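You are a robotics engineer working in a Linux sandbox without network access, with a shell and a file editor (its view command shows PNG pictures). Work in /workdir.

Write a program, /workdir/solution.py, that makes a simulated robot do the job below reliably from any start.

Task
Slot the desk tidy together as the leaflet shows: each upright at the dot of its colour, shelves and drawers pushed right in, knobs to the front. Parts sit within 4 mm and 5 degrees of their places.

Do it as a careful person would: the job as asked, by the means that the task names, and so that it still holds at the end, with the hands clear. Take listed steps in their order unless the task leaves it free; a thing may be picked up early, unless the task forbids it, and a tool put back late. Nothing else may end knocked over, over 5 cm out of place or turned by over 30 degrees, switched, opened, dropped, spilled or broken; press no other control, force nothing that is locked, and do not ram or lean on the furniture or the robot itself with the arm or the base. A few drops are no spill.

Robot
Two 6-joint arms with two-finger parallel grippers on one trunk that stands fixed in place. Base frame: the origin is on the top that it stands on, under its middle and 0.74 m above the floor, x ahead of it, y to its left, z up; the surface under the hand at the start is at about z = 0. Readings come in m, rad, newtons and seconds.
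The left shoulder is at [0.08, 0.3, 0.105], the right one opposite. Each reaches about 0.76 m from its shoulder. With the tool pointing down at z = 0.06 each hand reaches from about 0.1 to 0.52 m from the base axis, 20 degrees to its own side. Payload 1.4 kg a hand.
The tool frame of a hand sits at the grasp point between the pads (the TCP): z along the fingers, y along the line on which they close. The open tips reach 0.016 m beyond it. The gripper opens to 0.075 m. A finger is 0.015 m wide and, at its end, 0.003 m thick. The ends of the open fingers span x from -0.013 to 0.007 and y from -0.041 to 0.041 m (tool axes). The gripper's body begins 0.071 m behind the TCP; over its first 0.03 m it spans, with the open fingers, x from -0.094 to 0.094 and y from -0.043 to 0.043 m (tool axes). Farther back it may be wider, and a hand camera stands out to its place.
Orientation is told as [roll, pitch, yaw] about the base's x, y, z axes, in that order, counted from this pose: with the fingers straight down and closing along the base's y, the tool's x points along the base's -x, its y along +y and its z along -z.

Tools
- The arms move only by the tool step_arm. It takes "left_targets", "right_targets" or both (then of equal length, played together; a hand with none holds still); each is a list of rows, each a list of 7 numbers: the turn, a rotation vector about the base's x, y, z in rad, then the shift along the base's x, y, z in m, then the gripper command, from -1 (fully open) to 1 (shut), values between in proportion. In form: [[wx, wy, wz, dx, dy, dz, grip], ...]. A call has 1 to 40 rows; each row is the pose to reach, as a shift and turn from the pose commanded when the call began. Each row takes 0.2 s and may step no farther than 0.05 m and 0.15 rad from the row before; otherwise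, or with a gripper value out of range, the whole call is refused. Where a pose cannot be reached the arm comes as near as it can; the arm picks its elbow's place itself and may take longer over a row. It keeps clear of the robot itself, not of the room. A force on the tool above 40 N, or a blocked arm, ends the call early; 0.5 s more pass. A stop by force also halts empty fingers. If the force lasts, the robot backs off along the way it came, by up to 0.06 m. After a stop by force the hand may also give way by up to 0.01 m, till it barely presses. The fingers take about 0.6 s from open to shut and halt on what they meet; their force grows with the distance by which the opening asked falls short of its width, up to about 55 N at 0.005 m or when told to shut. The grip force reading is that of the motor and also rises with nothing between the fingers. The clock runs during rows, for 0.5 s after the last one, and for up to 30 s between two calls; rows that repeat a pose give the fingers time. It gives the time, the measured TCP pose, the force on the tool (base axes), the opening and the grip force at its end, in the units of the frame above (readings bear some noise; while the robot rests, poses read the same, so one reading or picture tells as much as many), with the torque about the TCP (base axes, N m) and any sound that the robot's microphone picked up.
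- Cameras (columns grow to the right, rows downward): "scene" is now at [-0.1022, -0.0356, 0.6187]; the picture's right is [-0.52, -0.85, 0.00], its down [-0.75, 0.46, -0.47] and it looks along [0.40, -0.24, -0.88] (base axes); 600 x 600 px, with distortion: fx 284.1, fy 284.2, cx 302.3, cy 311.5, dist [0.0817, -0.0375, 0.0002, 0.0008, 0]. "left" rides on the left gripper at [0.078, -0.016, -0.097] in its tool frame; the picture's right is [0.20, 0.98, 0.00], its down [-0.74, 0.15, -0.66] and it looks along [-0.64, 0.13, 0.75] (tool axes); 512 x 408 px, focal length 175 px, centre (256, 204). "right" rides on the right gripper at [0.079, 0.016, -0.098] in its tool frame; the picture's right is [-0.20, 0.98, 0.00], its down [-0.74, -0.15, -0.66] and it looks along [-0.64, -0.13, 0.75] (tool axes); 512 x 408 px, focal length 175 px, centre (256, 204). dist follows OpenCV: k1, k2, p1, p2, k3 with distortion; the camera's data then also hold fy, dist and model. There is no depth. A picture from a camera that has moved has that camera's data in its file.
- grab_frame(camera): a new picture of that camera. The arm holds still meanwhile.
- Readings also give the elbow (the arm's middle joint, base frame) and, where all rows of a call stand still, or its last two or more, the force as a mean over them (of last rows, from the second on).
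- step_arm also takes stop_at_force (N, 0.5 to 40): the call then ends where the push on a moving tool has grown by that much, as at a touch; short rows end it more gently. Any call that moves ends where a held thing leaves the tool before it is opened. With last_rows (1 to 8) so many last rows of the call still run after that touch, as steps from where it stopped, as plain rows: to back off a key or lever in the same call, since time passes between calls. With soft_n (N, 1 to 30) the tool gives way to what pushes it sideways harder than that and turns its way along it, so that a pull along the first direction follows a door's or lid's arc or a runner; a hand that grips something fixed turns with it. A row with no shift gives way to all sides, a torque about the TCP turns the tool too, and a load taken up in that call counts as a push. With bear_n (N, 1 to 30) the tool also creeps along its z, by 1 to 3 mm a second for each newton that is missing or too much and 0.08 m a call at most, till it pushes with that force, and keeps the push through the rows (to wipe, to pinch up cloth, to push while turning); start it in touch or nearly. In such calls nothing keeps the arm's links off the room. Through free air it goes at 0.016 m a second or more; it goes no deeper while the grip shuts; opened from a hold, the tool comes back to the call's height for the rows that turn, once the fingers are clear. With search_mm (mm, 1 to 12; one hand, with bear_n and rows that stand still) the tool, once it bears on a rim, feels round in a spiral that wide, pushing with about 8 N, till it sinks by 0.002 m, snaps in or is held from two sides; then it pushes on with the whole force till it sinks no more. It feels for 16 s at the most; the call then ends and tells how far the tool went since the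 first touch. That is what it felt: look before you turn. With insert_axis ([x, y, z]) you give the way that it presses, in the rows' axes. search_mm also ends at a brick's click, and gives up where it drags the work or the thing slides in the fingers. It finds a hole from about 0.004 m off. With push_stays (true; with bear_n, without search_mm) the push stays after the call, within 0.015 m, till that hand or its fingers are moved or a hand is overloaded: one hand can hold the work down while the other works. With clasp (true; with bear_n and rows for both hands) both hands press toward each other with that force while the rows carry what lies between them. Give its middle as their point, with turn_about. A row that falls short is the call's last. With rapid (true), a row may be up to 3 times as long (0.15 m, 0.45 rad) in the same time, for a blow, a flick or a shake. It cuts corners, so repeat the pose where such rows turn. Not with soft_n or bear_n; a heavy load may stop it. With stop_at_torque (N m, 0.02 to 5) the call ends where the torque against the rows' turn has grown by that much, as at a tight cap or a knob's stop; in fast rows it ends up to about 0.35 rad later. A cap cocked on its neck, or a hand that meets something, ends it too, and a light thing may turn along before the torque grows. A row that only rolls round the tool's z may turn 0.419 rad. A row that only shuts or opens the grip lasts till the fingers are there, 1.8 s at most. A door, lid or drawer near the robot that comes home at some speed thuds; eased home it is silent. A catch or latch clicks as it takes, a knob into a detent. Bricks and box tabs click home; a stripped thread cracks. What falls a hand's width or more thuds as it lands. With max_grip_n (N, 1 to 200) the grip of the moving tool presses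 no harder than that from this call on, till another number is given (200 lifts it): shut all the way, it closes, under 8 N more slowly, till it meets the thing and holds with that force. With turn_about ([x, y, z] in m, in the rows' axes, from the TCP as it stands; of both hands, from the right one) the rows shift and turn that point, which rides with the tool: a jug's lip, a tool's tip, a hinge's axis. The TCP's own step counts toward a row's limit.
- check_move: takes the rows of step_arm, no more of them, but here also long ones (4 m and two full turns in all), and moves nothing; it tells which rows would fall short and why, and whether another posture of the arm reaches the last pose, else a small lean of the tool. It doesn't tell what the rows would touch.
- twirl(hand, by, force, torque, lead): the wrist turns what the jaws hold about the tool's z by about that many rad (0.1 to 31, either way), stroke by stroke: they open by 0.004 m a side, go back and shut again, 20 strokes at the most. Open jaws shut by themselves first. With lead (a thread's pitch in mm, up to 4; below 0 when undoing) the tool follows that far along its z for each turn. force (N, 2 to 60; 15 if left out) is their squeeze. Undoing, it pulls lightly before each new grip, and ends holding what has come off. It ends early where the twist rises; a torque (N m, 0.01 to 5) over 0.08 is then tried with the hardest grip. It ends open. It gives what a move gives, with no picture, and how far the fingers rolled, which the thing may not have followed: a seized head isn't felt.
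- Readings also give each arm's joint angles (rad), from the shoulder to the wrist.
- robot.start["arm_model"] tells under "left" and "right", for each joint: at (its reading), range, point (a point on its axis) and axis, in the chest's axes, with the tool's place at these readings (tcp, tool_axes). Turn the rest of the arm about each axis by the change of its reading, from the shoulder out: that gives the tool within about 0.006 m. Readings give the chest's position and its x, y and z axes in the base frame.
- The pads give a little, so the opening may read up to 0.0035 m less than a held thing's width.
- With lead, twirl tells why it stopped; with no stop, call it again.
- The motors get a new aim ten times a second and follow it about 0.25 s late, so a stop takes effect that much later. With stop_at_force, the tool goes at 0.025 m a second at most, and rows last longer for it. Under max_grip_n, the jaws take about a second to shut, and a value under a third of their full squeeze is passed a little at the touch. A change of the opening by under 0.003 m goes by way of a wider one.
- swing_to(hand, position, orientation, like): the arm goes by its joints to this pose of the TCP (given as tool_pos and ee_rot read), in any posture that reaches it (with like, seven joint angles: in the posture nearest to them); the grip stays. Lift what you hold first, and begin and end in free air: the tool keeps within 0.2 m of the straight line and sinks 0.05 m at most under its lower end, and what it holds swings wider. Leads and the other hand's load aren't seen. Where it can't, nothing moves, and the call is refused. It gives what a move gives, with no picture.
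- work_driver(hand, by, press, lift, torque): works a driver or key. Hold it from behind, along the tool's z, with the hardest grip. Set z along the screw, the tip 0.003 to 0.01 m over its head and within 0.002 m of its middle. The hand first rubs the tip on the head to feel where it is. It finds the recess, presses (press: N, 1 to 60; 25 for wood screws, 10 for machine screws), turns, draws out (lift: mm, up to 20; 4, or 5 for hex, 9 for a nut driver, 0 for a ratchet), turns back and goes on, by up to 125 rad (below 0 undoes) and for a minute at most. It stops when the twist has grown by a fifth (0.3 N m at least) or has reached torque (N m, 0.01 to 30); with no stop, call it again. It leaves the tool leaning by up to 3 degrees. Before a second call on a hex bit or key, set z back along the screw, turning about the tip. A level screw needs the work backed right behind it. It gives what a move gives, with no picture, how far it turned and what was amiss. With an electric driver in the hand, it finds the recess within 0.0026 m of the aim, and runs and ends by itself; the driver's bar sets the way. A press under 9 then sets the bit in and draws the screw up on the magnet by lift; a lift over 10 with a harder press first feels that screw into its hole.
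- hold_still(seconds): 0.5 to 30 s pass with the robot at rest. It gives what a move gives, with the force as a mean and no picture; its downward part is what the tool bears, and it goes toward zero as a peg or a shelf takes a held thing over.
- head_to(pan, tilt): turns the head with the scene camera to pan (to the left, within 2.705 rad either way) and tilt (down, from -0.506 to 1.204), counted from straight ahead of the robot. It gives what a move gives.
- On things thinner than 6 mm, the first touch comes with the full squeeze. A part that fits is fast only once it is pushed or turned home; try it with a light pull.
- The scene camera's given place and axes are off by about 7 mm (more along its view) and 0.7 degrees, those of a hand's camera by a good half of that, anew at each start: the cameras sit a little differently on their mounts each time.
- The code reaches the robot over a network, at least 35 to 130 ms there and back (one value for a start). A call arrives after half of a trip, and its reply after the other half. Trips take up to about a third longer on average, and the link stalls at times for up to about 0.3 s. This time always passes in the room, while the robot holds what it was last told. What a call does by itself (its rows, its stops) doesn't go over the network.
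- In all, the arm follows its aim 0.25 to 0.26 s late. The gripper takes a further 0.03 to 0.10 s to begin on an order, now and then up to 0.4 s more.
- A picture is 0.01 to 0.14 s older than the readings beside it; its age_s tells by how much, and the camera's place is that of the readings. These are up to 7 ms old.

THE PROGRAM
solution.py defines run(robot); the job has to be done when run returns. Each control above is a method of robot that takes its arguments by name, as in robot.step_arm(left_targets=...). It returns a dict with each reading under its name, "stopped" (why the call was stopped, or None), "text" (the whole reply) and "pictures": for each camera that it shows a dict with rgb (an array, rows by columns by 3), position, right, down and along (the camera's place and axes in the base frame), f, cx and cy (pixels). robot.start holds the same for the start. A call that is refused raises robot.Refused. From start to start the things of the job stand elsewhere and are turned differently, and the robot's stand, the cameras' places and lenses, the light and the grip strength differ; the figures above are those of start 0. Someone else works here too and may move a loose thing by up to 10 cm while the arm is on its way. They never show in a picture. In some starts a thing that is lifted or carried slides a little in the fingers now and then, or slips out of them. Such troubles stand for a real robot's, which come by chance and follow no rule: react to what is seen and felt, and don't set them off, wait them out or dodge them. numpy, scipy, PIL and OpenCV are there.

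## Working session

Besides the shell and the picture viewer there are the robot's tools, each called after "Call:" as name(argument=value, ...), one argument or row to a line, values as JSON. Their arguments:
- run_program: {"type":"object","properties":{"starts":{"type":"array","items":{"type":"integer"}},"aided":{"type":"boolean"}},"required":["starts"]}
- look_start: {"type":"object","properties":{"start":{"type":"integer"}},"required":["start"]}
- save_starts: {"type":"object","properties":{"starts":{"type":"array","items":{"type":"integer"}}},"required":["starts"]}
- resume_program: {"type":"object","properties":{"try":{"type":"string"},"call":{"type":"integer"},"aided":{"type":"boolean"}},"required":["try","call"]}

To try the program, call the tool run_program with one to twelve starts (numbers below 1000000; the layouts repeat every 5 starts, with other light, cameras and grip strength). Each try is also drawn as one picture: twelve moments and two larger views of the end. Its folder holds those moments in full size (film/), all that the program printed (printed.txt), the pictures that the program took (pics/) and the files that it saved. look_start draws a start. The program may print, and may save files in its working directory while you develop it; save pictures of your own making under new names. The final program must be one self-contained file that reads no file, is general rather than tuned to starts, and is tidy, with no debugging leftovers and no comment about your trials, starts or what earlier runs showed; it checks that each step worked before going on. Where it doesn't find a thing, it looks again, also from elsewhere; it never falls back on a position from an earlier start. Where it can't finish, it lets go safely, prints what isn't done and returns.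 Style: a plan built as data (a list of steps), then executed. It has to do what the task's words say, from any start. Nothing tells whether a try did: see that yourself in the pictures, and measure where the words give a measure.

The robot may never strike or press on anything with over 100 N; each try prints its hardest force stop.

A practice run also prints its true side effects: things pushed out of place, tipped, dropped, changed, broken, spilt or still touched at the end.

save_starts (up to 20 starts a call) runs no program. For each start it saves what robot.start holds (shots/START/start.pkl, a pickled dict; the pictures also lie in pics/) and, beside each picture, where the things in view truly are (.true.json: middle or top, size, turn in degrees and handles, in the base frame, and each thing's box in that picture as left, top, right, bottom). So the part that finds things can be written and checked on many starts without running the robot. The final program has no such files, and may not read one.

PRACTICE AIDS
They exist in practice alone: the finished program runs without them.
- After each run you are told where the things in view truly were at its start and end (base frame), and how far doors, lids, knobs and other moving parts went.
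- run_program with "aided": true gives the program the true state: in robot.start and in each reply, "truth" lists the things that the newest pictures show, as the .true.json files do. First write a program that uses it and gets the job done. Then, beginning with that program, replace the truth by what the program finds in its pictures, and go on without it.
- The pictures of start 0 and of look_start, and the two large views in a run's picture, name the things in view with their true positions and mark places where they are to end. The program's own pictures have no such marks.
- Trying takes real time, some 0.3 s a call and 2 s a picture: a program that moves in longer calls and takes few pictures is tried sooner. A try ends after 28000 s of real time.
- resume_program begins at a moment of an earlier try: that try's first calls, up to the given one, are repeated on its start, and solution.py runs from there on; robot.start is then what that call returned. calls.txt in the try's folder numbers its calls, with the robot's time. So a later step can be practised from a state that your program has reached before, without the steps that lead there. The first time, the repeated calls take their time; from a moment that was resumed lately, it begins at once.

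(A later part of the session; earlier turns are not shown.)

```bash
cd /workdir; cat src/g_arm.py src/h_bench.py dev/prelude.py dev/e2.py
```

```text
# ---------------------------------------------------------------- moving an arm

DEAD_BAND = np.array([5.5, 11.5, 11.5, 11, 10, 10]) * 1e-3
STIFFNESS = np.array([80, 80, 80, 10, 10, 10.0])
WIDEST = 0.075


class Trouble(Exception):
    """A step cannot go on as it was meant to."""


class Arm:
    """One arm, steered by its true joint angles: the readings plus offsets that the pictures teach."""

    def __init__(self, robot, hand):
        self.robot, self.hand, self.link = robot, hand, Linkage(hand)
        self.offsets, self.offset_doubt = np.zeros(6), np.eye(6) * (0.8 * DEG) ** 2
        self.take(robot.start)
        self.aim, self.droop, self.way = self.reading, np.zeros(6), np.zeros(6)
        self.width = WIDEST
        self.given_mount = inverse(self.pose) @ View(robot.start["pictures"][hand]).read
        self.mount = self.given_mount

    def take(self, reply):
        rotation = Rotation.from_euler("xyz", reply[self.hand + "_ee_rot"]).as_matrix() @ TOOL_DOWN
        self.reading = self.link.joints(frame(rotation, reply[self.hand + "_tool_pos"]))
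        self.opening = reply[self.hand + "_opening"]
        self.force = np.array(reply[self.hand + "_contact_force"])
        self.reply = reply

    @property
    def joints(self):
        return self.reading + self.offsets

    @property
    def pose(self):
        return self.link.pose(self.joints)

    def send(self, commands, **options):
        """Plays rows of joint angles; tells whether they all ran."""
        rows = [self.aim]
        for command in np.clip(np.array(commands) - self.offsets, JOINT_RANGE[0] + 0.005, JOINT_RANGE[1] - 0.005):
            step = pose_twist(inverse(self.link.pose(rows[-1])) @ self.link.pose(command))
            rows += list(np.linspace(rows[-1], command, 2 + int(max(norm(step[:3]) / 0.042, norm(step[3:]) / 0.13)))[1:])
        for first in range(1, len(rows), 40):
            start, chunk = self.link.pose(self.aim), rows[first:first + 40]
            targets = [[*turn_vector(pose[:3, :3] @ start[:3, :3].T), *(pose[:3, 3] - start[:3, 3]),
                        1 - 2 * self.width / WIDEST] for pose in self.link.pose(np.array(chunk))]
            self.take(self.robot.step_arm(**{self.hand + "_targets": np.array(targets).tolist()}, **options))
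            self.aim = chunk[-1]
            trace(self)
            if self.reply["stopped"] or "out of reach" in self.reply["text"]:
                self.aim, self.droop, self.way = self.reading, np.zeros(6), np.zeros(6)
                return False
        return True

    def follow(self, path, rest=1, **options):
        """Goes along rows of joint angles, leading each joint by what its friction swallows."""
        commands, before = [], self.joints
        for joints in path:
            moving = np.abs(joints - before) > 1.2e-3
            self.way = np.where(moving, np.sign(joints - before), self.way)
            before = np.where(moving, joints, before)
            commands.append(joints + self.droop + self.way * DEAD_BAND)
        return self.send(commands + commands[-1:] * rest, **options)

    def note_droop(self):
        """In free air: learns how far the joints rest from their command, beyond their friction."""
        self.droop = np.where(self.way != 0, self.aim - self.reading - self.way * DEAD_BAND, self.droop)

    def straight(self, pose, step=0.01):
        """Joint angles along the straight line to a pose."""
        start = self.pose
        twist = pose_twist(inverse(start) @ pose)
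        count = 1 + int(max(norm(twist[:3]), 0.2 * norm(twist[3:])) / step)
        path = self.link.joints(np.array([between(start, pose, (k + 1) / count) for k in range(count)]))
        if leeway(path).min() < 0:
            raise Trouble(f"the {self.hand} arm cannot reach there")
        return path

    def glide(self, pose, step=0.01, **options):
        return self.follow(self.straight(pose, step), **options)

    def settle(self, pose, tolerance=1.2 * MM, tries=3):
        """In free air: goes straight to a pose and trims each joint until the tool is there."""
        for _ in range(tries):
            if not self.glide(pose):
                raise Trouble(f"the {self.hand} arm was stopped")
            self.note_droop()
            miss = pose_twist(inverse(pose) @ self.pose)
            debug("  settle", (self.link.joints(pose) - self.joints) * 1000, self.way, miss[:3] / MM, miss[3:] / DEG)
            if max(norm(miss[:3]), 0.15 * norm(miss[3:])) < tolerance:
                break

    def set_fingers(self, width, **options):
        self.width = width
        self.send([self.aim + self.offsets] * 3, **options)

    def find_fingers(self, view):
        """Learns from a picture of the open fingers where the camera truly sits."""
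        view.pose = self.given_mount
        fingers = [(Wires(finger_lines(self.hand, self.opening)), np.eye(4))]
        fit = Fit(view, fingers, freedom(view.pose, (3, 3, 5), 0.3), reach=30)
        if fit.quality > 0.6:
            self.mount = inverse(fit.motion) @ self.given_mount
        return fit.quality > 0.6

    def look(self):
        view = View(self.robot.grab_frame(camera=self.hand)["pictures"][self.hand])
        self.reading = self.link.joints(view.read @ inverse(self.given_mount))
        view.pose = self.pose @ self.mount
        hidden = np.zeros(view.blind.shape, np.uint8)
        for lump in view.pixels(apply(inverse(self.mount), gripper_lumps(self.opening))):
            cv2.fillConvexPoly(hidden, cv2.convexHull(lump.round().astype(np.int32)), 1)
        view.blind = cv2.dilate(hidden, np.ones((3, 3), np.uint8)) > 0
        return view

    def joint_twists(self):
        return self.link.twists(self.joints)

    def pressing(self, pose, point, force):
        """The joint angles to ask for, so that the soft arm pushes with a force at a point when it is at a pose."""
        joints = self.link.joints(pose)
        if leeway(joints) < 0:
            raise Trouble(f"the {self.hand} arm cannot reach there")
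        return joints + np.r_[force, cross(point, force)] @ self.link.twists(joints) / STIFFNESS

    def hulls(self):
        pose, places = self.link.unfold(self.joints)
        links = [rod(first, last, LINK_RADIUS) for first, last in zip([self.link.foot * (1, 1, 0), *places], places)]
        hand = Hull(np.r_[gripper_lumps(self.opening).reshape(-1, 3), self.mount[None, :3, 3] + (0.02, 0, 0)])
        return [(link, np.eye(4)) for link in links] + [(hand, pose)]


# ---------------------------------------------------------------- what is known of the table

BACKLASH = 0.2 * DEG
PARKED = np.array([-1.5, -0.35, 1.9, 0.7, 1.57, 0.0])


def grip_pose(point, facing, lean):
    """A tool pose at a point (mm): camera facing that way round z, fingers leaning the same way (degrees)."""
    return shift(*np.multiply(point, MM)) @ spin(z=facing * DEG) @ spin(y=-lean * DEG) @ frame(TOOL_DOWN)


class Bench:
    """The arms, the things, and the looking and travelling that every step needs."""

    def __init__(self, robot):
        self.robot = robot
        self.arms = {hand: Arm(robot, hand) for hand in HANDS}
        shapes = {"base": base_shape(), "back board": board_shape(), "panda rail": rail_shape(),
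                  "lemon panel": panel_shape(), "shelf rest": rest_shape(), "leaflet": leaflet_shape(),
                  "long holder": Shape([block(-125, 125, -55, 55, 0, 20, "pine")]),
                  "short holder": Shape([block(-80, 80, -50, 50, 0, 20, "pine")])}
        for colour, grooves in (("red", (0, 1)), ("yellow", (1, "panel")), ("green", ("panel", 2)), ("blue", (2, 0))):
            shapes[colour + " upright"] = upright_shape(colour, *grooves)
        shapes.update({f"shelf {number}": shelf_shape() for number in (1, 2, 3)})
        shapes.update({paint + " drawer": drawer_shape(paint) for paint in ("pink", "mint", "purple")})
        self.things = {name: Thing(name, shape) for name, shape in shapes.items()}

    def known(self):
        return [thing for thing in self.things.values() if thing.seat is not None]

    def load(self, arm):
        return [thing for thing in self.known() if thing.carrier is arm]

    def other(self, arm):
        return self.arms["left" if arm.hand == "right" else "right"]

    def obstacles(self, arm, but=()):
        things = [thing for thing in self.known() if thing.carrier is not arm and thing not in but]
        return ([(thing.shape.hull, thing.pose) for thing in things] + self.other(arm).hulls()
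                + [(hull, np.eye(4)) for hull in TRUNK])

    def travel(self, arm, joints, margin=0.025):
        load = [(thing.shape, thing.seat) for thing in self.load(arm)]
        sweep = Sweep(arm, self.obstacles(arm), max(arm.opening, arm.width), load)
        corners = sweep.route(arm.joints, joints, margin)
        if corners is None:
            raise Trouble(f"no free way for the {arm.hand} arm")
        debug("travel", arm.hand, len(corners), joints)
        path = []
        for first, last in zip(corners, corners[1:]):
            count = 3 + int(norm((last - first) * JOINT_LEVER) / 0.028)
            share = np.sin(np.linspace(0, np.pi / 2, count + 1)[1:, None]) ** 2
            path += list(first + share * (last - first))
        if not arm.follow(path):
            raise Trouble(f"the {arm.hand} arm was stopped on its way")
        arm.note_droop()

    def sight(self, arm, view, root, loose=(4, 1.5), reach=14):
        """Where a thing on the table stands for this arm just now, or None; also trims the arm's offsets."""
        bodies = [thing.body for thing in self.known() if thing.root is root]
        others = [thing.body for thing in self.known() if thing.root is not root]
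        joints, own = arm.joint_twists(), freedom(root.pose, (loose[0], loose[0], 0), (0, 0, loose[1]))
        play = np.c_[joints * BACKLASH, freedom(view.pose, 0.7, 0.1)]
        doubt = arm.offset_doubt + np.eye(6) * (0.08 * DEG) ** 2
        spread = joints @ doubt @ joints.T + play @ play.T + own @ own.T
        twists = np.linalg.cholesky(spread)
        fit = Fit(view, bodies, twists, others, reach)
        debug("sight", root.name, round(fit.quality, 2), fit.count, tw(inverse(root.pose) @ fit.motion @ root.pose), fit.amounts)
        keep("sight", view, bodies, others, fit)
        if fit.quality < 0.4:
            return None
        seen = inverse(arm.pose) @ fit.motion @ root.pose
        pull, gain = np.linalg.solve(spread, twists @ fit.amounts), -np.linalg.solve(spread, joints @ doubt).T
        arm.offsets = arm.offsets - doubt @ joints.T @ pull
        arm.offset_doubt = doubt - gain @ (spread - fit.doubt) @ gain.T
        view.pose, seen = arm.pose @ arm.mount, arm.pose @ seen
        root.seat = on_table(*seen[:2, 3], heading(seen))
        debug("  offsets", arm.offsets / DEG, "seen", tw(seen))
        return seen


import pickle
np.set_printoptions(precision=2, suppress=True, linewidth=170)
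LOG = []
def tw(T):
    t = pose_twist(T); return np.round(np.r_[t[:3] / MM, t[3:] / DEG], 2)
def debug(*a): print(*a)
NAMES = {}
def keep(tag, view, bodies, others, fit=None):
    LOG.append(dict(tag=tag, rgb=view.rgb.round().astype(np.uint8), focal=view.focal, centre=view.centre, dist=view.dist, read=view.read, pose=view.pose.copy(), blind=np.packbits(view.blind),
        bodies=[(NAMES.get(id(s)), p) for s, p in bodies], others=[(NAMES.get(id(s)), p) for s, p in others], motion=None if fit is None else fit.motion, quality=None if fit is None else fit.quality))
TRACE = []
def trace(a):
    r = a.reply; h = a.hand
    TRACE.append(dict(hand=h, t=r['t'], aim=a.aim.copy(), reading=a.reading.copy(), way=a.way.copy(), force=a.force.copy(), torque=np.array(r[h + '_torque']), q=np.array(r[h + '_joint angles']), pos=np.array(r[h+'_tool_pos']), text=r['text'][:400]))
def which_layout(robot):
    L = robot.start.get('truth', [dict(name='desk tidy base', centre=(0.247, 0.114))])
    while isinstance(L, dict): L = L.get('things') or L.get('scene') or sum((v if isinstance(v, list) else [] for v in L.values()), [])
    c = [t['centre'] for t in L if t['name'] == 'desk tidy base'][0]
    return int(np.argmin([np.hypot(c[0] - x, c[1] - y) for x, y, _ in LAYOUTS['base']]))
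def save_log():
    pickle.dump(TRACE, open('trace.pkl', 'wb'))
    pickle.dump(LOG, open('log.pkl', 'wb'))
TRUE = {'desk tidy base': 'base', 'long board holder': 'long holder', 'short board holder': 'short holder', 'desk tidy leaflet': 'leaflet',
        'pink mini drawer': 'pink drawer', 'green mini drawer': 'mint drawer', 'purple mini drawer': 'purple drawer'}
LAYOUTS = {'base': [(0.257,-0.309,-95),(0.297,0.102,-74),(0.248,0.089,-84),(0.247,0.114,-91),(0.259,0.105,-112)],
 'long holder': [(0.42,-0.063,-93),(0.387,0.402,-89),(0.416,0.364,-94),(0.421,0.387,-90),(0.386,0.404,-75)],
 'short holder': [(0.327,-0.526,-90),(0.318,-0.13,-65),(0.2,-0.143,-88),(0.235,-0.119,-73),(0.146,-0.13,-68)],
 'shelf rest': [(0.171,-0.009,-65),(0.194,0.38,-69),(0.24,0.366,-85),(0.223,0.405,-77),(0.192,0.385,-101)],
 'pink drawer': [(0.18,-0.607,-117),(0.205,-0.274,-92),(0.224,-0.276,-92),(0.22,-0.269,-87),(0.237,-0.275,-94)],
 'mint drawer': [(0.194,-0.76,-120),(0.276,-0.393,-54),(0.199,-0.367,-89),(0.197,-0.368,-118),(0.254,-0.379,-55)],
 'purple drawer': [(0.452,-0.693,-85),(0.416,-0.303,-103),(0.362,-0.252,-83),(0.405,-0.18,-102),(0.48,-0.176,-73)],
 'leaflet': [(0.62,-0.26,-90),(0.62,0.14,-90),(0.62,0.14,-90),(0.62,0.14,-90),(0.61,0.181,-86)]}
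def set_layout(b, n):
    T = b.things
    NAMES.update({id(t.shape): k for k, t in T.items()})
    for k, v in LAYOUTS.items():
        T[k].put(None, on_table(v[n][0], v[n][1], v[n][2] * DEG) @ shift(y=0.005 * ('drawer' in k)))
    for c, x in (('green', -57), ('red', -19), ('blue', 19), ('yellow', 57)): T[c + ' upright'].put(T['short holder'], shift(x * MM))
    T['back board'].put(T['long holder'], shift(0, .036, 0)); T['panda rail'].put(T['long holder'], shift(0, 0, .005)); T['lemon panel'].put(T['long holder'], shift(0, -.036, .005))
    for i in range(3): T[f'shelf {i+1}'].put(T['shelf rest'], shift((i - 1) * .088, 0, .014))
def pick(b, a, part, G, top, width):
    root = part.root
    a.set_fingers(max(width, 0.06))
    rise = top - G[2, 3] + 0.016
    q = a.link.joints(a.link.eased(part.pose @ shift(z=rise + 0.025) @ G)); print('leeway', leeway(q)); b.travel(a, q)
    seen = b.sight(a, a.look(), root, (10, 3), 24)
    if seen is None: seen = b.sight(a, a.look(), root, (40, 6), 60)
    if seen is None: raise Trouble('not seen')
    seat = inverse(root.pose) @ part.pose
    a.set_fingers(width)
    a.settle(a.link.eased(seen @ seat @ shift(z=rise + 0.005) @ G))
    seen = b.sight(a, a.look(), root)
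    a.settle(a.link.eased(seen @ seat @ shift(z=rise + 0.005) @ G))
    a.glide(seen @ seat @ G, 0.004)
    a.set_fingers(0.0)
    seen = b.sight(a, a.look(), root)
    err = pose_twist(inverse(a.pose) @ seen @ seat @ G)
    print('grasp err', tw(twist_pose(err)), 'opening', a.opening, a.force)
    part.put(a, twist_pose(err * (1, 0, 1, 0, 1, 0)) @ inverse(G))
    up = a.pose.copy(); up[2, 3] += 0.03
    a.glide(a.link.eased(up), 0.003)
    print('lifted', a.force, tw(inverse(up) @ a.pose), a.reply['stopped'])
Z = np.array([0, 0, 1.0])
def attempts(b, a, part, slot, tab, u, v, thick, length, sigma):
    base = b.things['base']
    u, v, tab = np.array(u, float), np.array(v, float), np.array(tab) * MM
    def tool(home, du=0, dv=0, dz=0, tau=0, sig=0, yaw=0, pivot=None):
        p = tab if pivot is None else pivot
        return home @ shift(*(p + (du * u + dv * v + dz * Z) * MM)) @ spin(*(tau * cross(Z, u) + sig * cross(Z, v) + yaw * cross(u, v)) * DEG) @ shift(*-p) @ inverse(part.seat)
    def rel(home):
        t = pose_twist(shift(*-tab) @ inverse(home) @ part.pose @ shift(*tab))
        return np.r_[np.array([t[:3] @ u, t[:3] @ v, t[2]]) / MM, np.array([t[3:] @ cross(Z, u), t[3:] @ cross(Z, v), t[3:] @ cross(u, v)]) / DEG]
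    def say(tag, home):
        F = home[:3, :3].T @ a.force
        print('   ', tag, rel(home), 'F', np.array([F @ u, F @ v, F[2]]), a.reply['stopped'] or '', a.reply['t'])
    b.travel(a, a.link.joints(a.link.eased(tool(base.pose @ slot, dz=32))))
    view = a.look(); b.sight(a, view, base, (10, 3), 24); keep('held', view, [part.body], [t.body for t in b.known() if t is not part])
    cases = [('s', 0, 0, 0), ('s', 2, 2, 0), ('s', -2, -2, 0.7), ('o', 0, 0, 0), ('o', 2, 2, 0), ('o', -2, -2, 0), ('o', 2, -2, 1), ('o', -2, 2, -1), ('o', 0, 0, 0)]
    for n, (kind, eu, ev, ey) in enumerate(cases):
        a.glide(a.link.eased(tool(base.pose @ slot, dz=24), 0.02), 0.004)
        view = a.look(); seen = b.sight(a, view, base)
        if seen is None: raise Trouble('base lost')
        true = seen @ slot
        home = tool(true, eu, ev, 0, yaw=ey) @ part.seat
        print('== case', part.name, kind, eu, ev, ey)
        if kind == 's':
            a.settle(a.link.eased(tool(home, dz=18), 0.02)); say('hover', true)
            r = b.robot.step_arm(**{a.hand + '_targets': [[0, 0, 0, 0, 0, 0, 1]] * 3}, bear_n=10, search_mm=5, insert_axis=[0, 0, -1])
            a.take(r); trace(a); print(r['text'][:r['text'].find('left_tool')][:500]); say('search', true)
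            r = b.robot.step_arm(**{a.hand + '_targets': [[0, 0, 0, 0, 0, 0, 1]] * 3}); a.take(r); trace(a); say('still', true)
            a.aim, a.droop, a.way = a.reading, np.zeros(6), np.zeros(6)
        else:
            low = tab + (u * thick / 2 + v * length / 2) * MM
            T = lambda du, dv, dz, tau, sig, yaw: tool(home, du, dv, dz, tau, sig, yaw, low)
            R = home[:3, :3]
            def press(rows):
                a.follow([a.pressing(T(*p), apply(T(*p) @ part.seat, at), R @ (f[0] * u + f[1] * v - f[2] * Z)) for p, at, f in rows])
            ramp = lambda first, last, k: [tuple(np.array(x) + (np.array(y) - x) * s for x, y in zip(first, last)) for s in np.linspace(0, 1, k + 1)[1:]]
            a.settle(T(-3.5, -3, 18, 4, sigma, 1)); say('hover', true)
            s0 = ((-3.5, -3, 18, 4, sigma, 1), low, (0, 0, 0)); s1 = ((-3.5, -3, 13.5, 4, sigma, 1), low, (0, 0, 3))
            press(ramp(s0, s1, 6)); say('touch', true)
            s2 = ((1, 1, 12, 4, sigma, 1), low, (1.8, 1.2, 2.5))
            press(ramp(s1, s2, 8)); say('slide', true)
            s3 = ((1, 1, 11, 3, 0, 0), tab, (1.5, 1.2, 3.5))
            press(ramp(s2, s3, 6)); say('level', true)
            s4 = ((0, 0, 6, 0, 0, 0), tab, (0.7, 0.7, 4))
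            rows = ramp(s3, s4, 12)
            press([(p + (0, 0, 0, 0, 0, 1.2 * np.sin(k * np.pi / 3)), at, f) for k, (p, at, f) in enumerate(rows)]); say('wiggle', true)
            press(ramp(s4, ((0, 0, 0, 0, 0, 0), tab, (0, 0, 6)), 6)); say('home', true)
        if n == len(cases) - 1 or n == 0:
            view = a.look(); keep('held', view, [part.body], [t.body for t in b.known() if t is not part])
        if n < len(cases) - 1:
            a.glide(shift(z=0.018) @ a.pose, 0.003); say('out', true)
    part.put(base, slot)
    a.set_fingers(0.03)
    a.glide(a.link.eased(shift(z=0.05) @ a.pose), 0.006)
def run(robot):
    b = Bench(robot); n = which_layout(robot); set_layout(b, n); T = b.things; base = T['base']
    print('layout', n, str(robot.start.get('truth'))[:200])
    try:
        for h, a in b.arms.items(): print(h, a.find_fingers(View(robot.start['pictures'][h])), tw(inverse(a.given_mount) @ a.mount))
        b.travel(b.arms['right'], PARKED)
        a = b.arms['left']
        pick(b, a, base, grip_pose((0, -3, 24), 90, 0), 0.02, 0.069)
        goal = on_table(0.31, 0.05, -90 * DEG)
        a.glide(shift(z=0.015) @ goal @ inverse(base.seat))
        a.glide(shift(z=-0.002) @ goal @ inverse(base.seat), 0.003); print('down', a.force, tw(base.pose))
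        base.put(None, goal)
        a.set_fingers(0.069)
        a.glide(shift(z=0.05) @ a.pose, 0.004)
        b.sight(a, a.look(), base)
        pick(b, a, T['back board'], grip_pose((0, 0, 100), 0, 8), .124, .022)
        attempts(b, a, T['back board'], shift(y=BOARD_Y * MM), (0, 0, 6), (0, 1, 0), (-1, 0, 0), 6, 160, 2)
        b.travel(a, PARKED)
        a = b.arms['right']
        pick(b, a, T['blue upright'], grip_pose((0, -12, 118), 90, 25), .148, .024)
        attempts(b, a, T['blue upright'], shift(SLOT_X['blue'] * MM), (0, -3, 6), (-1, 0, 0), (0, -1, 0), 9, 66, 3)
        b.travel(a, PARKED)
    except Trouble as e:
        print('TROUBLE', e, [a.reply['text'][:300] for a in b.arms.values()])
    finally:
        save_log()
```

```bash
cd /workdir; cat dev/p1.py dev/stub.py dev/lib.py dev/m8.py; cat runs/013_start3/printed.txt | tail -80
```

```text
exec(open('/workdir/dev/lib.py').read())
b=Bench(FakeRobot); T=b.things
sym=lambda rows:[grip_pose((x*(1 if f==0 else -1),0,z),f,l) for f in (0,180) for x,z,l in rows]
GR={'board':sym([(-45,108,l) for l in (0,12,25,38)]),
 'upright':[grip_pose((0,y,z),90,l) for y,z,l in ((-8,124,0),(-8,122,12),(-12,118,25),(-15,115,37),(-20,110,50),(-25,105,62))]+[grip_pose((0,8,126),-90,l) for l in (0,15,30)],
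 'rail':sym([(-60,30,l) for l in (0,15,30,45,55)]),
 'panel':sym(((-22,68,0),(-10,60,15),(0,56,25),(0,56,35))),
 'shelf':[grip_pose((0,-36,z),90,l) for z,l in ((6,5),(6,15),(6,25))],
 'drawer':[grip_pose((0,-34,z),90,l) for z,l in ((22,5),(22,15),(22,25))]}
S=lambda x=0,y=0,z=0: shift(x*MM,y*MM,z*MM)
steps=[('back board','board',[S(y=45.3),S(y=45.3,z=22)])]
steps+=[(c+' upright','upright',[S(x),S(x,z=22)]) for c,x in SLOT_X.items()]
steps+=[('panda rail','rail',[S(0,25,120),S(0,25,156)]),('lemon panel','panel',[S(0,-39.3,45),S(0,-39.3,132)])]
for n,x,z in ((1,-66.5,57.8),(2,66.5,57.8),(3,66.5,102.3)): steps+=[(f'shelf {n}','shelf',[S(x,-103,z),S(x,-60,z)])]
for n,x,z in (('pink',-66.5,20),('mint',66.5,20),('purple',66.5,63.5)): steps+=[(f'{n} drawer','drawer',[S(x,-103,z),S(x,-60,z)])]
X=np.arange(.22,.46,.01); Y=np.arange(-.45,.3,.01); W=np.arange(-130,-20,7.5)
xs,ys,ws=np.meshgrid(X,Y,W,indexing='ij')
B=np.zeros(xs.shape+(4,4)); B[...,:3,:3]=about(2,ws*DEG); B[...,0,3]=xs; B[...,1,3]=ys; B[...,3,3]=1
def room(a,P):
    q=a.link.joints(P); lw=leeway(q); pl=a.link.unfold(np.nan_to_num(q))[1]
    pts=np.concatenate([pl[...,2:,:],(pl[...,1:2,:]+pl[...,2:3,:])/2,(P@a.mount)[...,None,:3,3]],axis=-2)
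    d=np.hypot(pts[...,0]+0.22*np.maximum(pts[...,2]-.05,0),pts[...,1])-np.array([.085,.085,.085,.067])
    return np.minimum(lw,d.min(-1)*4)
foot=np.array([(x,y,10) for x in np.linspace(-111,111,9) for y in np.linspace(-58,58,5)]+[(x,y,10) for x in (-92,-66,-41,41,66,92) for y in (-80,-105,-130,-155)])*MM
for n in range(5):
    set_layout(b,n); per=[]
    P=np.einsum('...ij,kj->...ki',B[...,:3,:3],foot)+B[...,None,:3,3]
    gap=np.min([t.shape.hull.distance(apply(inverse(t.pose),P)).min(-1) for t in b.known() if t.carrier is None and t.name!='base'],axis=0)
    for name,kind,poses in steps:
        best=np.full(xs.shape,-1.)
        for h in HANDS:
            a=b.arms[h]
            for G in GR[kind]:
                pk=min(room(a,T[name].pose@S(z=dz)@G) for dz in (0,22))
                if pk<0.03: continue
                best=np.maximum(best,np.minimum(pk+0.1,np.min([room(a,B@(p@G)) for p in poses],axis=0)))
        per.append(best)
    per=np.array(per); m=np.where(gap>0.015,per.min(0),-1)
    print('layout',n,LAYOUTS['base'][n],'per-step best',per.reshape(len(per),-1).max(1).round(2))
    for k in range(1,len(W),1):
        mm=m[:,:,k]; i,j=np.unravel_index(mm.argmax(),mm.shape)
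        if mm.max()>0: print('  yaw',W[k],'best',mm.max().round(2),xs[i,j,k].round(2),ys[i,j,k].round(2),'n>0.1',(mm>0.1).sum(),per[:,i,j,k].round(2))
"""kinematic stand-in with ray-cast pictures: python3 stub.py START"""
import sys,pickle,time
g={}
exec(compile(open('/workdir/solution.py').read(),'/workdir/solution.py','exec'),g); globals().update(g)
BAND=np.array([8,15,15,14,14,14])*1e-3
class Robot:
    class Refused(Exception): pass
    def __init__(s,n):
        s.start=pickle.load(open(f'/workdir/shots/{n}/start.pkl','rb')); s.r=dict(s.start); s.t=0
        s.pose={h:frame(Rotation.from_euler('xyz',s.r[h+'_ee_rot']).as_matrix()@TOOL_DOWN,s.r[h+'_tool_pos']) for h in HANDS}
        s.q={h:Linkage(h).joints(s.pose[h]) for h in HANDS}
        s.mount={h:inverse(s.pose[h])@View(s.start['pictures'][h]).read for h in HANDS}
    def step_arm(s,**k):
        for h in HANDS:
            if h+'_targets' not in k: continue
            rows=np.array(k[h+'_targets']); assert len(rows)<=40 and np.isfinite(rows).all()
            P=s.pose[h]; prev=P
            for r in rows:
                Q=frame(turn(r[:3])@P[:3,:3],P[:3,3]+r[3:6]); d=pose_twist(inverse(prev)@Q); prev=Q
                assert norm(d[:3])<=.05 and norm(d[3:])<=.15,d
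                c=Linkage(h).joints(Q); s.q[h]=np.clip(s.q[h],c-BAND,c+BAND)
            s.pose[h]=Q; Q=Linkage(h).pose(s.q[h]); s.t+=.2*len(rows)+.5
            s.r.update({h+'_tool_pos':Q[:3,3].tolist(),h+'_ee_rot':Rotation.from_matrix(Q[:3,:3]@TOOL_DOWN).as_euler('xyz').tolist(),h+'_opening':max((1-r[6])/2*.075,0.007),'t':s.t})
        return dict(s.r)
    def grab_frame(s,camera):
        p=dict(s.start['pictures'][camera])
        if camera!='scene':
            C=Linkage(camera).pose(s.q[camera])@s.mount[camera]; p.update(position=C[:3,3],right=C[:3,0],down=C[:3,1],along=C[:3,2])
        return {'pictures':{camera:p}}
    def __getattr__(s,k): return lambda **kw: dict(s.r)
class FakeFit(Fit):
    def __init__(s,view,bodies,twists,others=(),reach=10):
        s.amounts=np.zeros(twists.shape[1]); s.motion=np.eye(4); s.quality=.9; s.count=300; s.doubt=twists@twists.T*1e-2
g['Fit']=FakeFit
t=time.time(); r=Robot(sys.argv[1]); g['run'](r); print('cpu',time.time()-t,'sim',r.t)
import glob,pickle,sys,time
for f in sorted(glob.glob('/workdir/src/[a-y]_*.py')): exec(compile(open(f).read(),f,'exec'))
np.set_printoptions(precision=3,suppress=True,linewidth=170)
def load(run): return pickle.load(open(glob.glob(f'/workdir/runs/{run}*/log.pkl')[0],'rb'))
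def draw(view,bodies,others=(),s=3,box=None,rot=True,pad=15,gain=1.0):
    o=Outline(view,bodies,others,2)
    im=np.clip(view.rgb[...,::-1]*gain,0,255).astype(np.uint8)
    if box is None:
        box=[0,0,*view.size] if not o.count else [*np.maximum(o.pixels.min(0)-pad,0).astype(int),*np.minimum(o.pixels.max(0)+pad,view.size).astype(int)]
    c=cv2.resize(im[box[1]:box[3],box[0]:box[2]],None,fx=s,fy=s,interpolation=cv2.INTER_CUBIC)
    if o.count:
        m,_=o.support(np.zeros(o.count),0.8)
        for p,k in zip(o.pixels,m):
            q=((p-box[:2]+0.5)*s-0.5)*8
            cv2.circle(c,(int(q[0]),int(q[1])),8,(0,255,0) if k>0.4 else (0,0,255),-1,cv2.LINE_AA,3)
    return c[::-1,::-1].copy() if rot else c
def show(ims,cols=2,out='/workdir/v/a.png',maxw=1600):
    h=max(i.shape[0] for i in ims); w=max(i.shape[1] for i in ims)
    ims=[cv2.copyMakeBorder(i,0,h-i.shape[0],0,w-i.shape[1],0) for i in ims]
    while len(ims)%cols: ims.append(np.zeros_like(ims[0]))
    im=np.vstack([np.hstack(ims[i:i+cols]) for i in range(0,len(ims),cols)])
    k=min(1,maxw/im.shape[1],maxw/im.shape[0])
    if k<1: im=cv2.resize(im,None,fx=k,fy=k,interpolation=cv2.INTER_AREA)
    cv2.imwrite(out,im)
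def tw(T): t=pose_twist(T); return np.round(np.r_[t[:3]/MM,t[3:]/DEG],2)
exec(open('/workdir/dev/prelude.py').read())
class FakeRobot: start=pickle.load(open('/workdir/shots/3/start.pkl','rb'))
_b=None
def shapes():
    global _b
    if _b is None: _b={k:t.shape for k,t in Bench(FakeRobot).things.items()}
    return _b
def entry(e):
    v=View.__new__(View); v.rgb=e['rgb'].astype(np.float32)
    for k in ('focal','centre','dist','read','pose'): setattr(v,k,e[k].copy())
    v.size=np.array(v.rgb.shape[1::-1]); v.blind=np.unpackbits(e['blind']).reshape(v.rgb.shape[:2]).astype(bool)
    S=shapes()
    return v,[(S[n],p) for n,p in e['bodies'] if n],[(S[n],p) for n,p in e['others'] if n]
exec(open('/workdir/dev/lib.py').read())
ims=[]
for run in sys.argv[1:]:
    for e in load(run):
        if e['tag']!='held': continue
        v,b,o=entry(e); print(run,e['bodies'][0][0])
        ims.append(draw(v,b,o,s=2,box=[30,0,482,300]))
show(ims,3,maxw=2000)
  settle [ 0.48 -1.57 -8.62 -1.35 25.31 -6.31] [-1. -1. -1. -1.  1. -1.] [5.69 0.89 1.33] [-0.38  1.53  0.16]
  settle [ 0.34 -1.37 -9.79 12.81 -4.28 -6.42] [-1. -1. -1. -1.  1. -1.] [0.12 0.47 2.95] [ 0.09 -0.25  0.42]
    hover [-1.38 -3.62 15.32 -0.1   0.25  0.28] F [ 1.4  -0.06  0.4 ]  353.1
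t: 360.9

    search [ 0.22 -4.26  1.54  1.28  0.34  1.05] F [-0.42  0.67  3.1 ] stopped in row 3 (right hand): it sank and bears again, or is held from two sides; the commanded pose is now the measured one 360.9
    still [ 0.32 -3.94  1.73  1.23  0.23  1.08] F [0.09 0.4  0.6 ]  362.1
    out [-2.21 -2.2  16.55  1.59 -0.12  0.96] F [-3.15  1.72 -2.79]  364.2
sight base 0.89 627 [-0.1   1.15  1.32  0.32  0.21  0.47] [ 0.34 -0.17 -0.37  0.81 -0.58 -0.06]
  offsets [ 0.57  0.02  0.66  0.47 -0.25 -1.11] seen [305.47  72.51   0.87   0.28  -0.06 -91.25]
== case blue upright o 0 0 0
  settle [  1.09   1.16 -11.44  -0.19   9.91  -3.97] [ 1.  1. -1.  1.  1.  1.] [ 3.73 -1.15  1.72] [0.13 0.78 0.03]
  settle [-0.14 -3.04  1.58 -1.5  -2.47 -0.79] [ 1.  1. -1.  1.  1. -1.] [-0.04 -0.05  0.64] [ 0.2  -0.02 -0.03]
    hover [-3.33 -3.41 19.52  4.2   3.03  0.94] F [-2.85  1.75 -3.19]  368.0
    touch [-4.36 -1.72 14.95  4.63  2.71  1.58] F [ 0.43 -0.61  5.7 ]  370.0
    slide [ 4.45  1.2  14.44  3.49  2.81  1.31] F [-4.28 -1.    1.31]  372.4
    level [ 2.59  1.11 12.25  2.74  0.18  0.45] F [-3.11  0.73  1.11]  374.5
    wiggle [ 0.73 -0.36  0.35  0.82 -0.15 -0.13] F [ 1.84 -1.47  2.89]  377.7
    home [-0.42 -0.84 -0.96  0.61  0.08  0.31] F [2.29 1.41 9.3 ]  379.7
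    out [-0.88 -1.94 16.78  0.92  0.18  0.34] F [-2.37  3.16 -2.08]  381.7
sight base 0.88 610 [-0.03 -0.05  0.73  0.13  0.04 -0.35] [-0.09  0.18 -0.01  0.07 -0.44 -0.09]
  offsets [ 0.55  0.05  0.66  0.46 -0.28 -1.15] seen [305.3   72.51   0.5    0.09  -0.05 -91.58]
== case blue upright o 2 2 0
  settle [ 0.98 -3.91  2.87 -0.53  3.3   4.71] [ 1.  1. -1.  1.  1.  1.] [0.15 0.48 0.63] [-0.02  0.2  -0.26]
    hover [-0.58 -0.79 19.33  4.1   2.79  1.23] F [-4.43  0.98 -2.7 ]  384.3
    touch [-0.54  0.44 14.85  4.11  2.84  1.06] F [ 1.33 -0.97  6.6 ]  386.3
    slide [ 5.07  2.03 14.77  3.56  3.02  1.23] F [-5.69 -0.36  0.9 ]  388.8
    level [ 3.32  2.16 12.56  2.81  0.28  0.26] F [-3.74  1.39  1.7 ]  390.8
    wiggle [ 1.36  2.03  0.36  0.9  -0.05 -0.66] F [ 3.23 -0.91  1.9 ]  394.0
    home [ 0.33  1.35 -0.83  0.89  0.17 -0.14] F [1.66 1.43 9.3 ]  396.0
    out [-0.79 -0.38 15.62  1.11  0.51 -0.24] F [-2.76  2.03 -1.8 ]  398.0
sight base 0.83 604 [-0.19 -1.81  1.41  0.2  -0.12 -0.63] [-0.5   0.25  0.28 -0.54 -1.29  0.12]
  offsets [ 0.49  0.11  0.68  0.38 -0.36 -1.18] seen [303.68  72.96   1.02   0.03  -0.18 -92.22]
== case blue upright o -2 -2 0
  settle [ 0.55  6.17 -8.7   5.47  6.21  1.52] [ 1.  1. -1.  1.  1.  1.] [ 1.21 -0.3  -0.14] [-0.31  0.2   0.01]
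  settle [ -2.64  -4.46   7.66 -11.01  -0.13  -5.98] [ 1.  1. -1.  1.  1.  1.] [ 0.84  0.15 -0.83] [0.26 0.21 0.01]
    hover [-5.17 -3.47 20.33  4.23  2.79  0.86] F [-2.87  1.9  -2.3 ]  402.1
    touch [-7.13 -4.06 13.85  4.52  2.62  1.  ] F [-0.84  0.86  3.1 ]  404.1
    slide [ 4.99  0.11 13.62  3.12  2.74  1.32] F [-5.51  0.09  0.39]  406.5
    level [ 2.46  0.03 10.74  2.51 -0.23  0.33] F [-3.54  0.96 -0.3 ]  408.5
    wiggle [ 0.34 -1.67 -0.43  0.49 -0.21 -0.2 ] F [ 3.46 -1.47  1.9 ]  411.7
    home [-0.22 -1.73 -1.93  0.38 -0.04  0.25] F [2.63 1.38 8.91]  413.7
    out [-0.67 -4.81 14.51  0.49  0.47  0.32] F [-2.65  1.31 -3.3 ]  415.9
sight base 0.88 608 [-0.51  0.91  0.71  0.1   0.11  0.12] [ 0.21  0.04  0.03  0.24 -0.17  0.03]
  offsets [ 0.49  0.12  0.7   0.4  -0.37 -1.17] seen [304.39  73.28   0.48   0.11  -0.   -92.09]
== case blue upright o 2 -2 1
  settle [-1.27  2.92 -6.8   3.86  6.41  3.19] [ 1.  1. -1.  1.  1. -1.] [1.89 0.25 0.14] [-0.25  0.29 -0.25]
  settle [ 4.27 -0.74  3.05 -5.25  4.56  1.52] [-1.  1. -1.  1.  1.  1.] [-0.37 -1.08 -0.04] [0.08 0.32 0.06]
    hover [-1.99 -4.8  20.24  4.03  2.72  1.9 ] F [-3.21  2.79 -2.39]  419.8
    touch [ 0.05 -2.6  14.16  4.13  2.68  2.08] F [-0.52  0.58  4.  ]  421.8
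    slide [ 4.83 -0.54 13.87  3.87  3.03  2.32] F [-5.23  0.81  0.21]  424.2
    level [ 6.57  0.16 13.18  2.59  0.45  1.28] F [-3.95  1.36  1.51]  426.2
    wiggle [ 5.87 -1.8  13.01 -0.27  0.93  0.85] F [2.06 1.27 7.5 ]  429.4
    home [ 5.39 -1.93 11.91 -0.39  1.03  1.54] F [ 1.1   3.22 14.4 ]  431.4
    out [ 2.37 -4.77 29.63  0.33  1.54  1.37] F [-3.03  3.5  -3.39]  433.4
sight base 0.74 580 [ 0.73 -0.36  0.7   0.1  -0.47 -0.13] [-0.11 -0.03  0.5  -1.7  -1.54  0.39]
  offsets [ 0.48  0.14  0.74  0.26 -0.45 -1.08] seen [304.2   73.4    0.6   -0.21  -0.32 -92.3 ]
== case blue upright o -2 2 -1
  settle [ -1.41  11.14 -13.67  18.9   -9.2    3.51] [ 1.  1. -1.  1.  1.  1.] [-1.65  0.21 -0.1 ] [-0.45 -0.91  0.15]
  settle [  2.38  -7.08   9.57  -5.23 -10.65  -3.26] [-1.  1. -1.  1. -1.  1.] [-2.64 -0.39  0.84] [ 0.52 -0.42  0.24]
  settle [-2.61 -6.22 10.83 -6.14 -7.68 -1.69] [ 1. -1.  1. -1. -1. -1.] [-1.3   0.87 -0.55] [ 0.24 -0.34 -0.07]
    hover [-4.44 -2.5  21.17  4.27  3.3  -0.03] F [ 1.15 -1.36  1.2 ]  438.1
    touch [-6.64 -0.35 13.41  4.58  2.61 -0.11] F [1.65 0.26 6.21]  440.1
    slide [12.3   9.42 13.27  2.02  2.06  0.35] F [-2.12  0.31  1.79]  442.6
    level [10.7   8.51 12.46  1.01 -0.31 -0.65] F [-3.09  1.77  2.48]  444.6
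    wiggle [ 9.36  6.49 12.57 -1.79 -0.34 -1.05] F [ 2.58 -0.3   6.61]  447.8
    home [ 8.62  5.81 11.18 -1.89  0.05 -0.3 ] F [ 1.79  3.06 14.31]  449.8
    out [ 6.52  6.09 27.69 -1.63  0.04 -0.3 ] F [-2.95  1.59 -2.82]  452.0
sight base 0.89 618 [-0.75  0.86 -0.87  0.13  0.08  0.36] [ 0.26 -0.06 -0.97  0.75  0.23  0.11]
  offsets [ 0.47  0.11  0.72  0.36 -0.48 -1.08] seen [304.75  73.8   -0.66   0.11  -0.02 -91.94]
== case blue upright o 0 0 0
  settle [-0.26  7.13 -9.55  6.61 11.79  2.75] [ 1.  1. -1.  1.  1.  1.] [ 2.07  0.4  -0.58] [-0.58  0.42 -0.07]
  settle [-0.09 -3.29  6.04 -8.22 -0.1  -3.34] [ 1.  1. -1.  1.  1.  1.] [ 0.09 -0.29 -0.41] [0.23 0.16 0.05]
    hover [-3.52 -2.45 20.35  4.19  2.85  0.85] F [-3.58  2.18 -1.89]  455.9
    touch [-3.03 -1.8  14.97  4.38  2.75  1.15] F [ 0.72 -0.48  5.4 ]  457.9
    slide [ 4.44  1.68 14.91  3.48  2.86  1.32] F [-5.42  0.42  0.41]  460.3
    level [ 2.28  3.05  5.08  3.19 -0.52 -0.04] F [-3.45  1.39 -2.19]  462.3
    wiggle [ 0.63  0.86  0.98  0.91 -0.27 -0.44] F [ 2.73 -0.71  4.4 ]  465.5
    home [ 0.07  0.55 -0.23  0.66  0.02  0.03] F [ 2.93  2.28 10.3 ]  467.5
travel right 5 [-1.5  -0.35  1.9   0.7   1.57  0.  ]
```

View /workdir/start0/pics/000_scene.png

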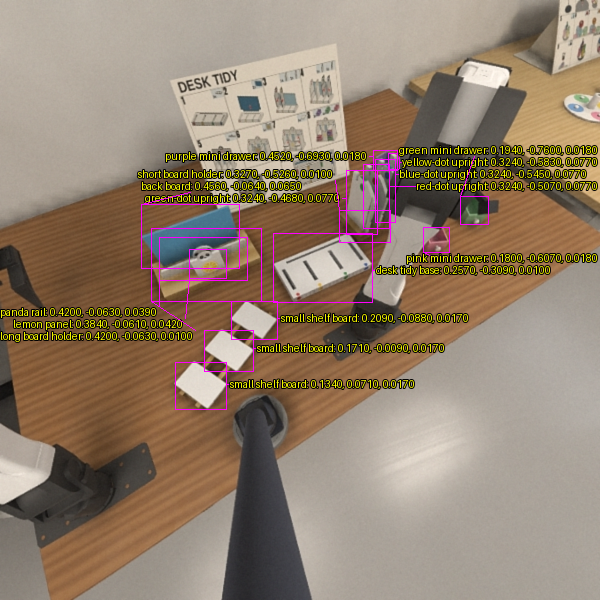

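```bash
cd /workdir; ls shots/3 shots/3/pics; cat shots/3/pics/*scene.true.json | head -150; cat dev/mont.py; ls runs/013_start3 runs/013_start3/film
```

```text
shots/3:
pics
start.pkl

shots/3/pics:
000_left.json
000_left.png
000_left.true.json
000_right.json
000_right.png
000_right.true.json
000_scene.json
000_scene.png
000_scene.true.json
{"time_s": 0.0, "things": [{"name": "desk tidy base", "centre": [0.247, 0.114, 0.01], "size": [0.222, 0.116, 0.02], "yaw": -91.0, "tilt": 0, "foot_top_z": [0.0, 0.02], "box": [215, 291, 314, 344]}, {"name": "red-dot upright", "centre": [0.227, -0.102, 0.077], "size": [0.009, 0.09, 0.143], "yaw": -73.0, "tilt": 0, "foot_top_z": [0.006, 0.148], "box": [351, 281, 374, 347]}, {"name": "yellow-dot upright", "centre": [0.249, -0.175, 0.077], "size": [0.009, 0.09, 0.143], "yaw": -73.0, "tilt": 0, "foot_top_z": [0.006, 0.148], "box": [386, 274, 410, 341]}, {"name": "green-dot upright", "centre": [0.216, -0.065, 0.077], "size": [0.009, 0.09, 0.143], "yaw": -73.0, "tilt": 0, "foot_top_z": [0.006, 0.148], "box": [334, 284, 355, 349]}, {"name": "blue-dot upright", "centre": [0.238, -0.138, 0.077], "size": [0.009, 0.09, 0.143], "yaw": -73.0, "tilt": 0, "foot_top_z": [0.006, 0.148], "box": [369, 278, 392, 343]}, {"name": "back board", "centre": [0.457, 0.387, 0.065], "size": [0.202, 0.006, 0.118], "yaw": -90.0, "tilt": 0, "foot_top_z": [0.006, 0.124], "box": [139, 209, 216, 246]}, {"name": "panda rail", "centre": [0.421, 0.387, 0.039], "size": [0.222, 0.006, 0.067], "yaw": -90.0, "tilt": 0, "foot_top_z": [0.005, 0.072], "box": [137, 237, 217, 257]}, {"name": "lemon panel", "centre": [0.385, 0.387, 0.042], "size": [0.07, 0.006, 0.074], "yaw": -90.0, "tilt": 0, "foot_top_z": [0.005, 0.079], "box": [148, 244, 185, 265]}, {"name": "small shelf board",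 "centre": [0.203, 0.491, 0.017], "size": [0.057, 0.09, 0.006], "yaw": -77.0, "tilt": 0, "foot_top_z": [0.014, 0.02], "box": [85, 304, 113, 340]}, {"name": "small shelf board", "centre": [0.223, 0.405, 0.017], "size": [0.057, 0.09, 0.006], "yaw": -77.0, "tilt": 0, "foot_top_z": [0.014, 0.02], "box": [148, 297, 158, 318]}, {"name": "small shelf board", "centre": [0.244, 0.32, 0.017], "size": [0.057, 0.09, 0.006], "yaw": -77.0, "tilt": 0, "foot_top_z": [0.014, 0.02], "box": [167, 293, 195, 328]}, {"name": "pink mini drawer", "centre": [0.22, -0.269, 0.018], "size": [0.049, 0.1, 0.035], "yaw": -87.0, "tilt": 0, "foot_top_z": [0.0, 0.035], "box": [413, 315, 448, 359]}, {"name": "green mini drawer", "centre": [0.197, -0.368, 0.018], "size": [0.049, 0.1, 0.035], "yaw": -118.0, "tilt": 0, "foot_top_z": [0.0, 0.035], "box": [458, 326, 486, 363]}, {"name": "purple mini drawer", "centre": [0.405, -0.18, 0.018], "size": [0.049, 0.1, 0.035], "yaw": -102.0, "tilt": 0, "foot_top_z": [0.0, 0.035], "box": [373, 251, 399, 289]}, {"name": "long board holder", "centre": [0.421, 0.387, 0.01], "size": [0.25, 0.11, 0.02], "yaw": -90.0, "tilt": 0, "foot_top_z": [0.0, 0.02], "box": [138, 238, 228, 276]}, {"name": "shelf rest", "centre": [0.223, 0.405, 0.007], "size": [0.25, 0.054, 0.014], "yaw": -77.0, "tilt": 0, "foot_top_z": [0.0, 0.014], "box": [84, 300, 200, 334]}]}import sys,cv2,numpy as np
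def mont(files,out,cols=3,scale=1.0,rot=True,crop=None):
    ims=[]
    for f in files:
        im=cv2.imread(f) if isinstance(f,str) else f
        if crop: im=im[crop[1]:crop[3],crop[0]:crop[2]]
        if rot: im=im[::-1,::-1]
        im=cv2.resize(im,None,fx=scale,fy=scale,interpolation=cv2.INTER_CUBIC)
        if isinstance(f,str): cv2.putText(im,f.split('/')[-1][:-4],(4,14),0,0.45,(0,255,255),1)
        ims.append(im)
    h=max(i.shape[0] for i in ims); w=max(i.shape[1] for i in ims)
    ims=[cv2.copyMakeBorder(i,0,h-i.shape[0],0,w-i.shape[1],0) for i in ims]
    while len(ims)%cols: ims.append(np.zeros_like(ims[0]))
    cv2.imwrite(out,np.vstack([np.hstack(ims[i:i+cols]) for i in range(0,len(ims),cols)]))
if __name__=='__main__':
    import glob
    run=glob.glob('/workdir/runs/'+sys.argv[1]+'*')[0]; cols=int(sys.argv[2]); sc=float(sys.argv[3])
    fs=[glob.glob(f'{run}/pics/{n}*.png')[0] for n in sys.argv[4:]]
    mont(fs,'/workdir/v/a.png',cols,sc)
runs/013_start3:
calls.txt
film
film.png
log.pkl
pics
printed.txt
solution.py
trace.pkl

runs/013_start3/film:
00_0s.png
01_20s.png
02_48s.png
03_80s.png
04_126s.png
05_159s.png
06_187s.png
07_235s.png
08_278s.png
09_345s.png
10_429s.png
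11_484s.png
```

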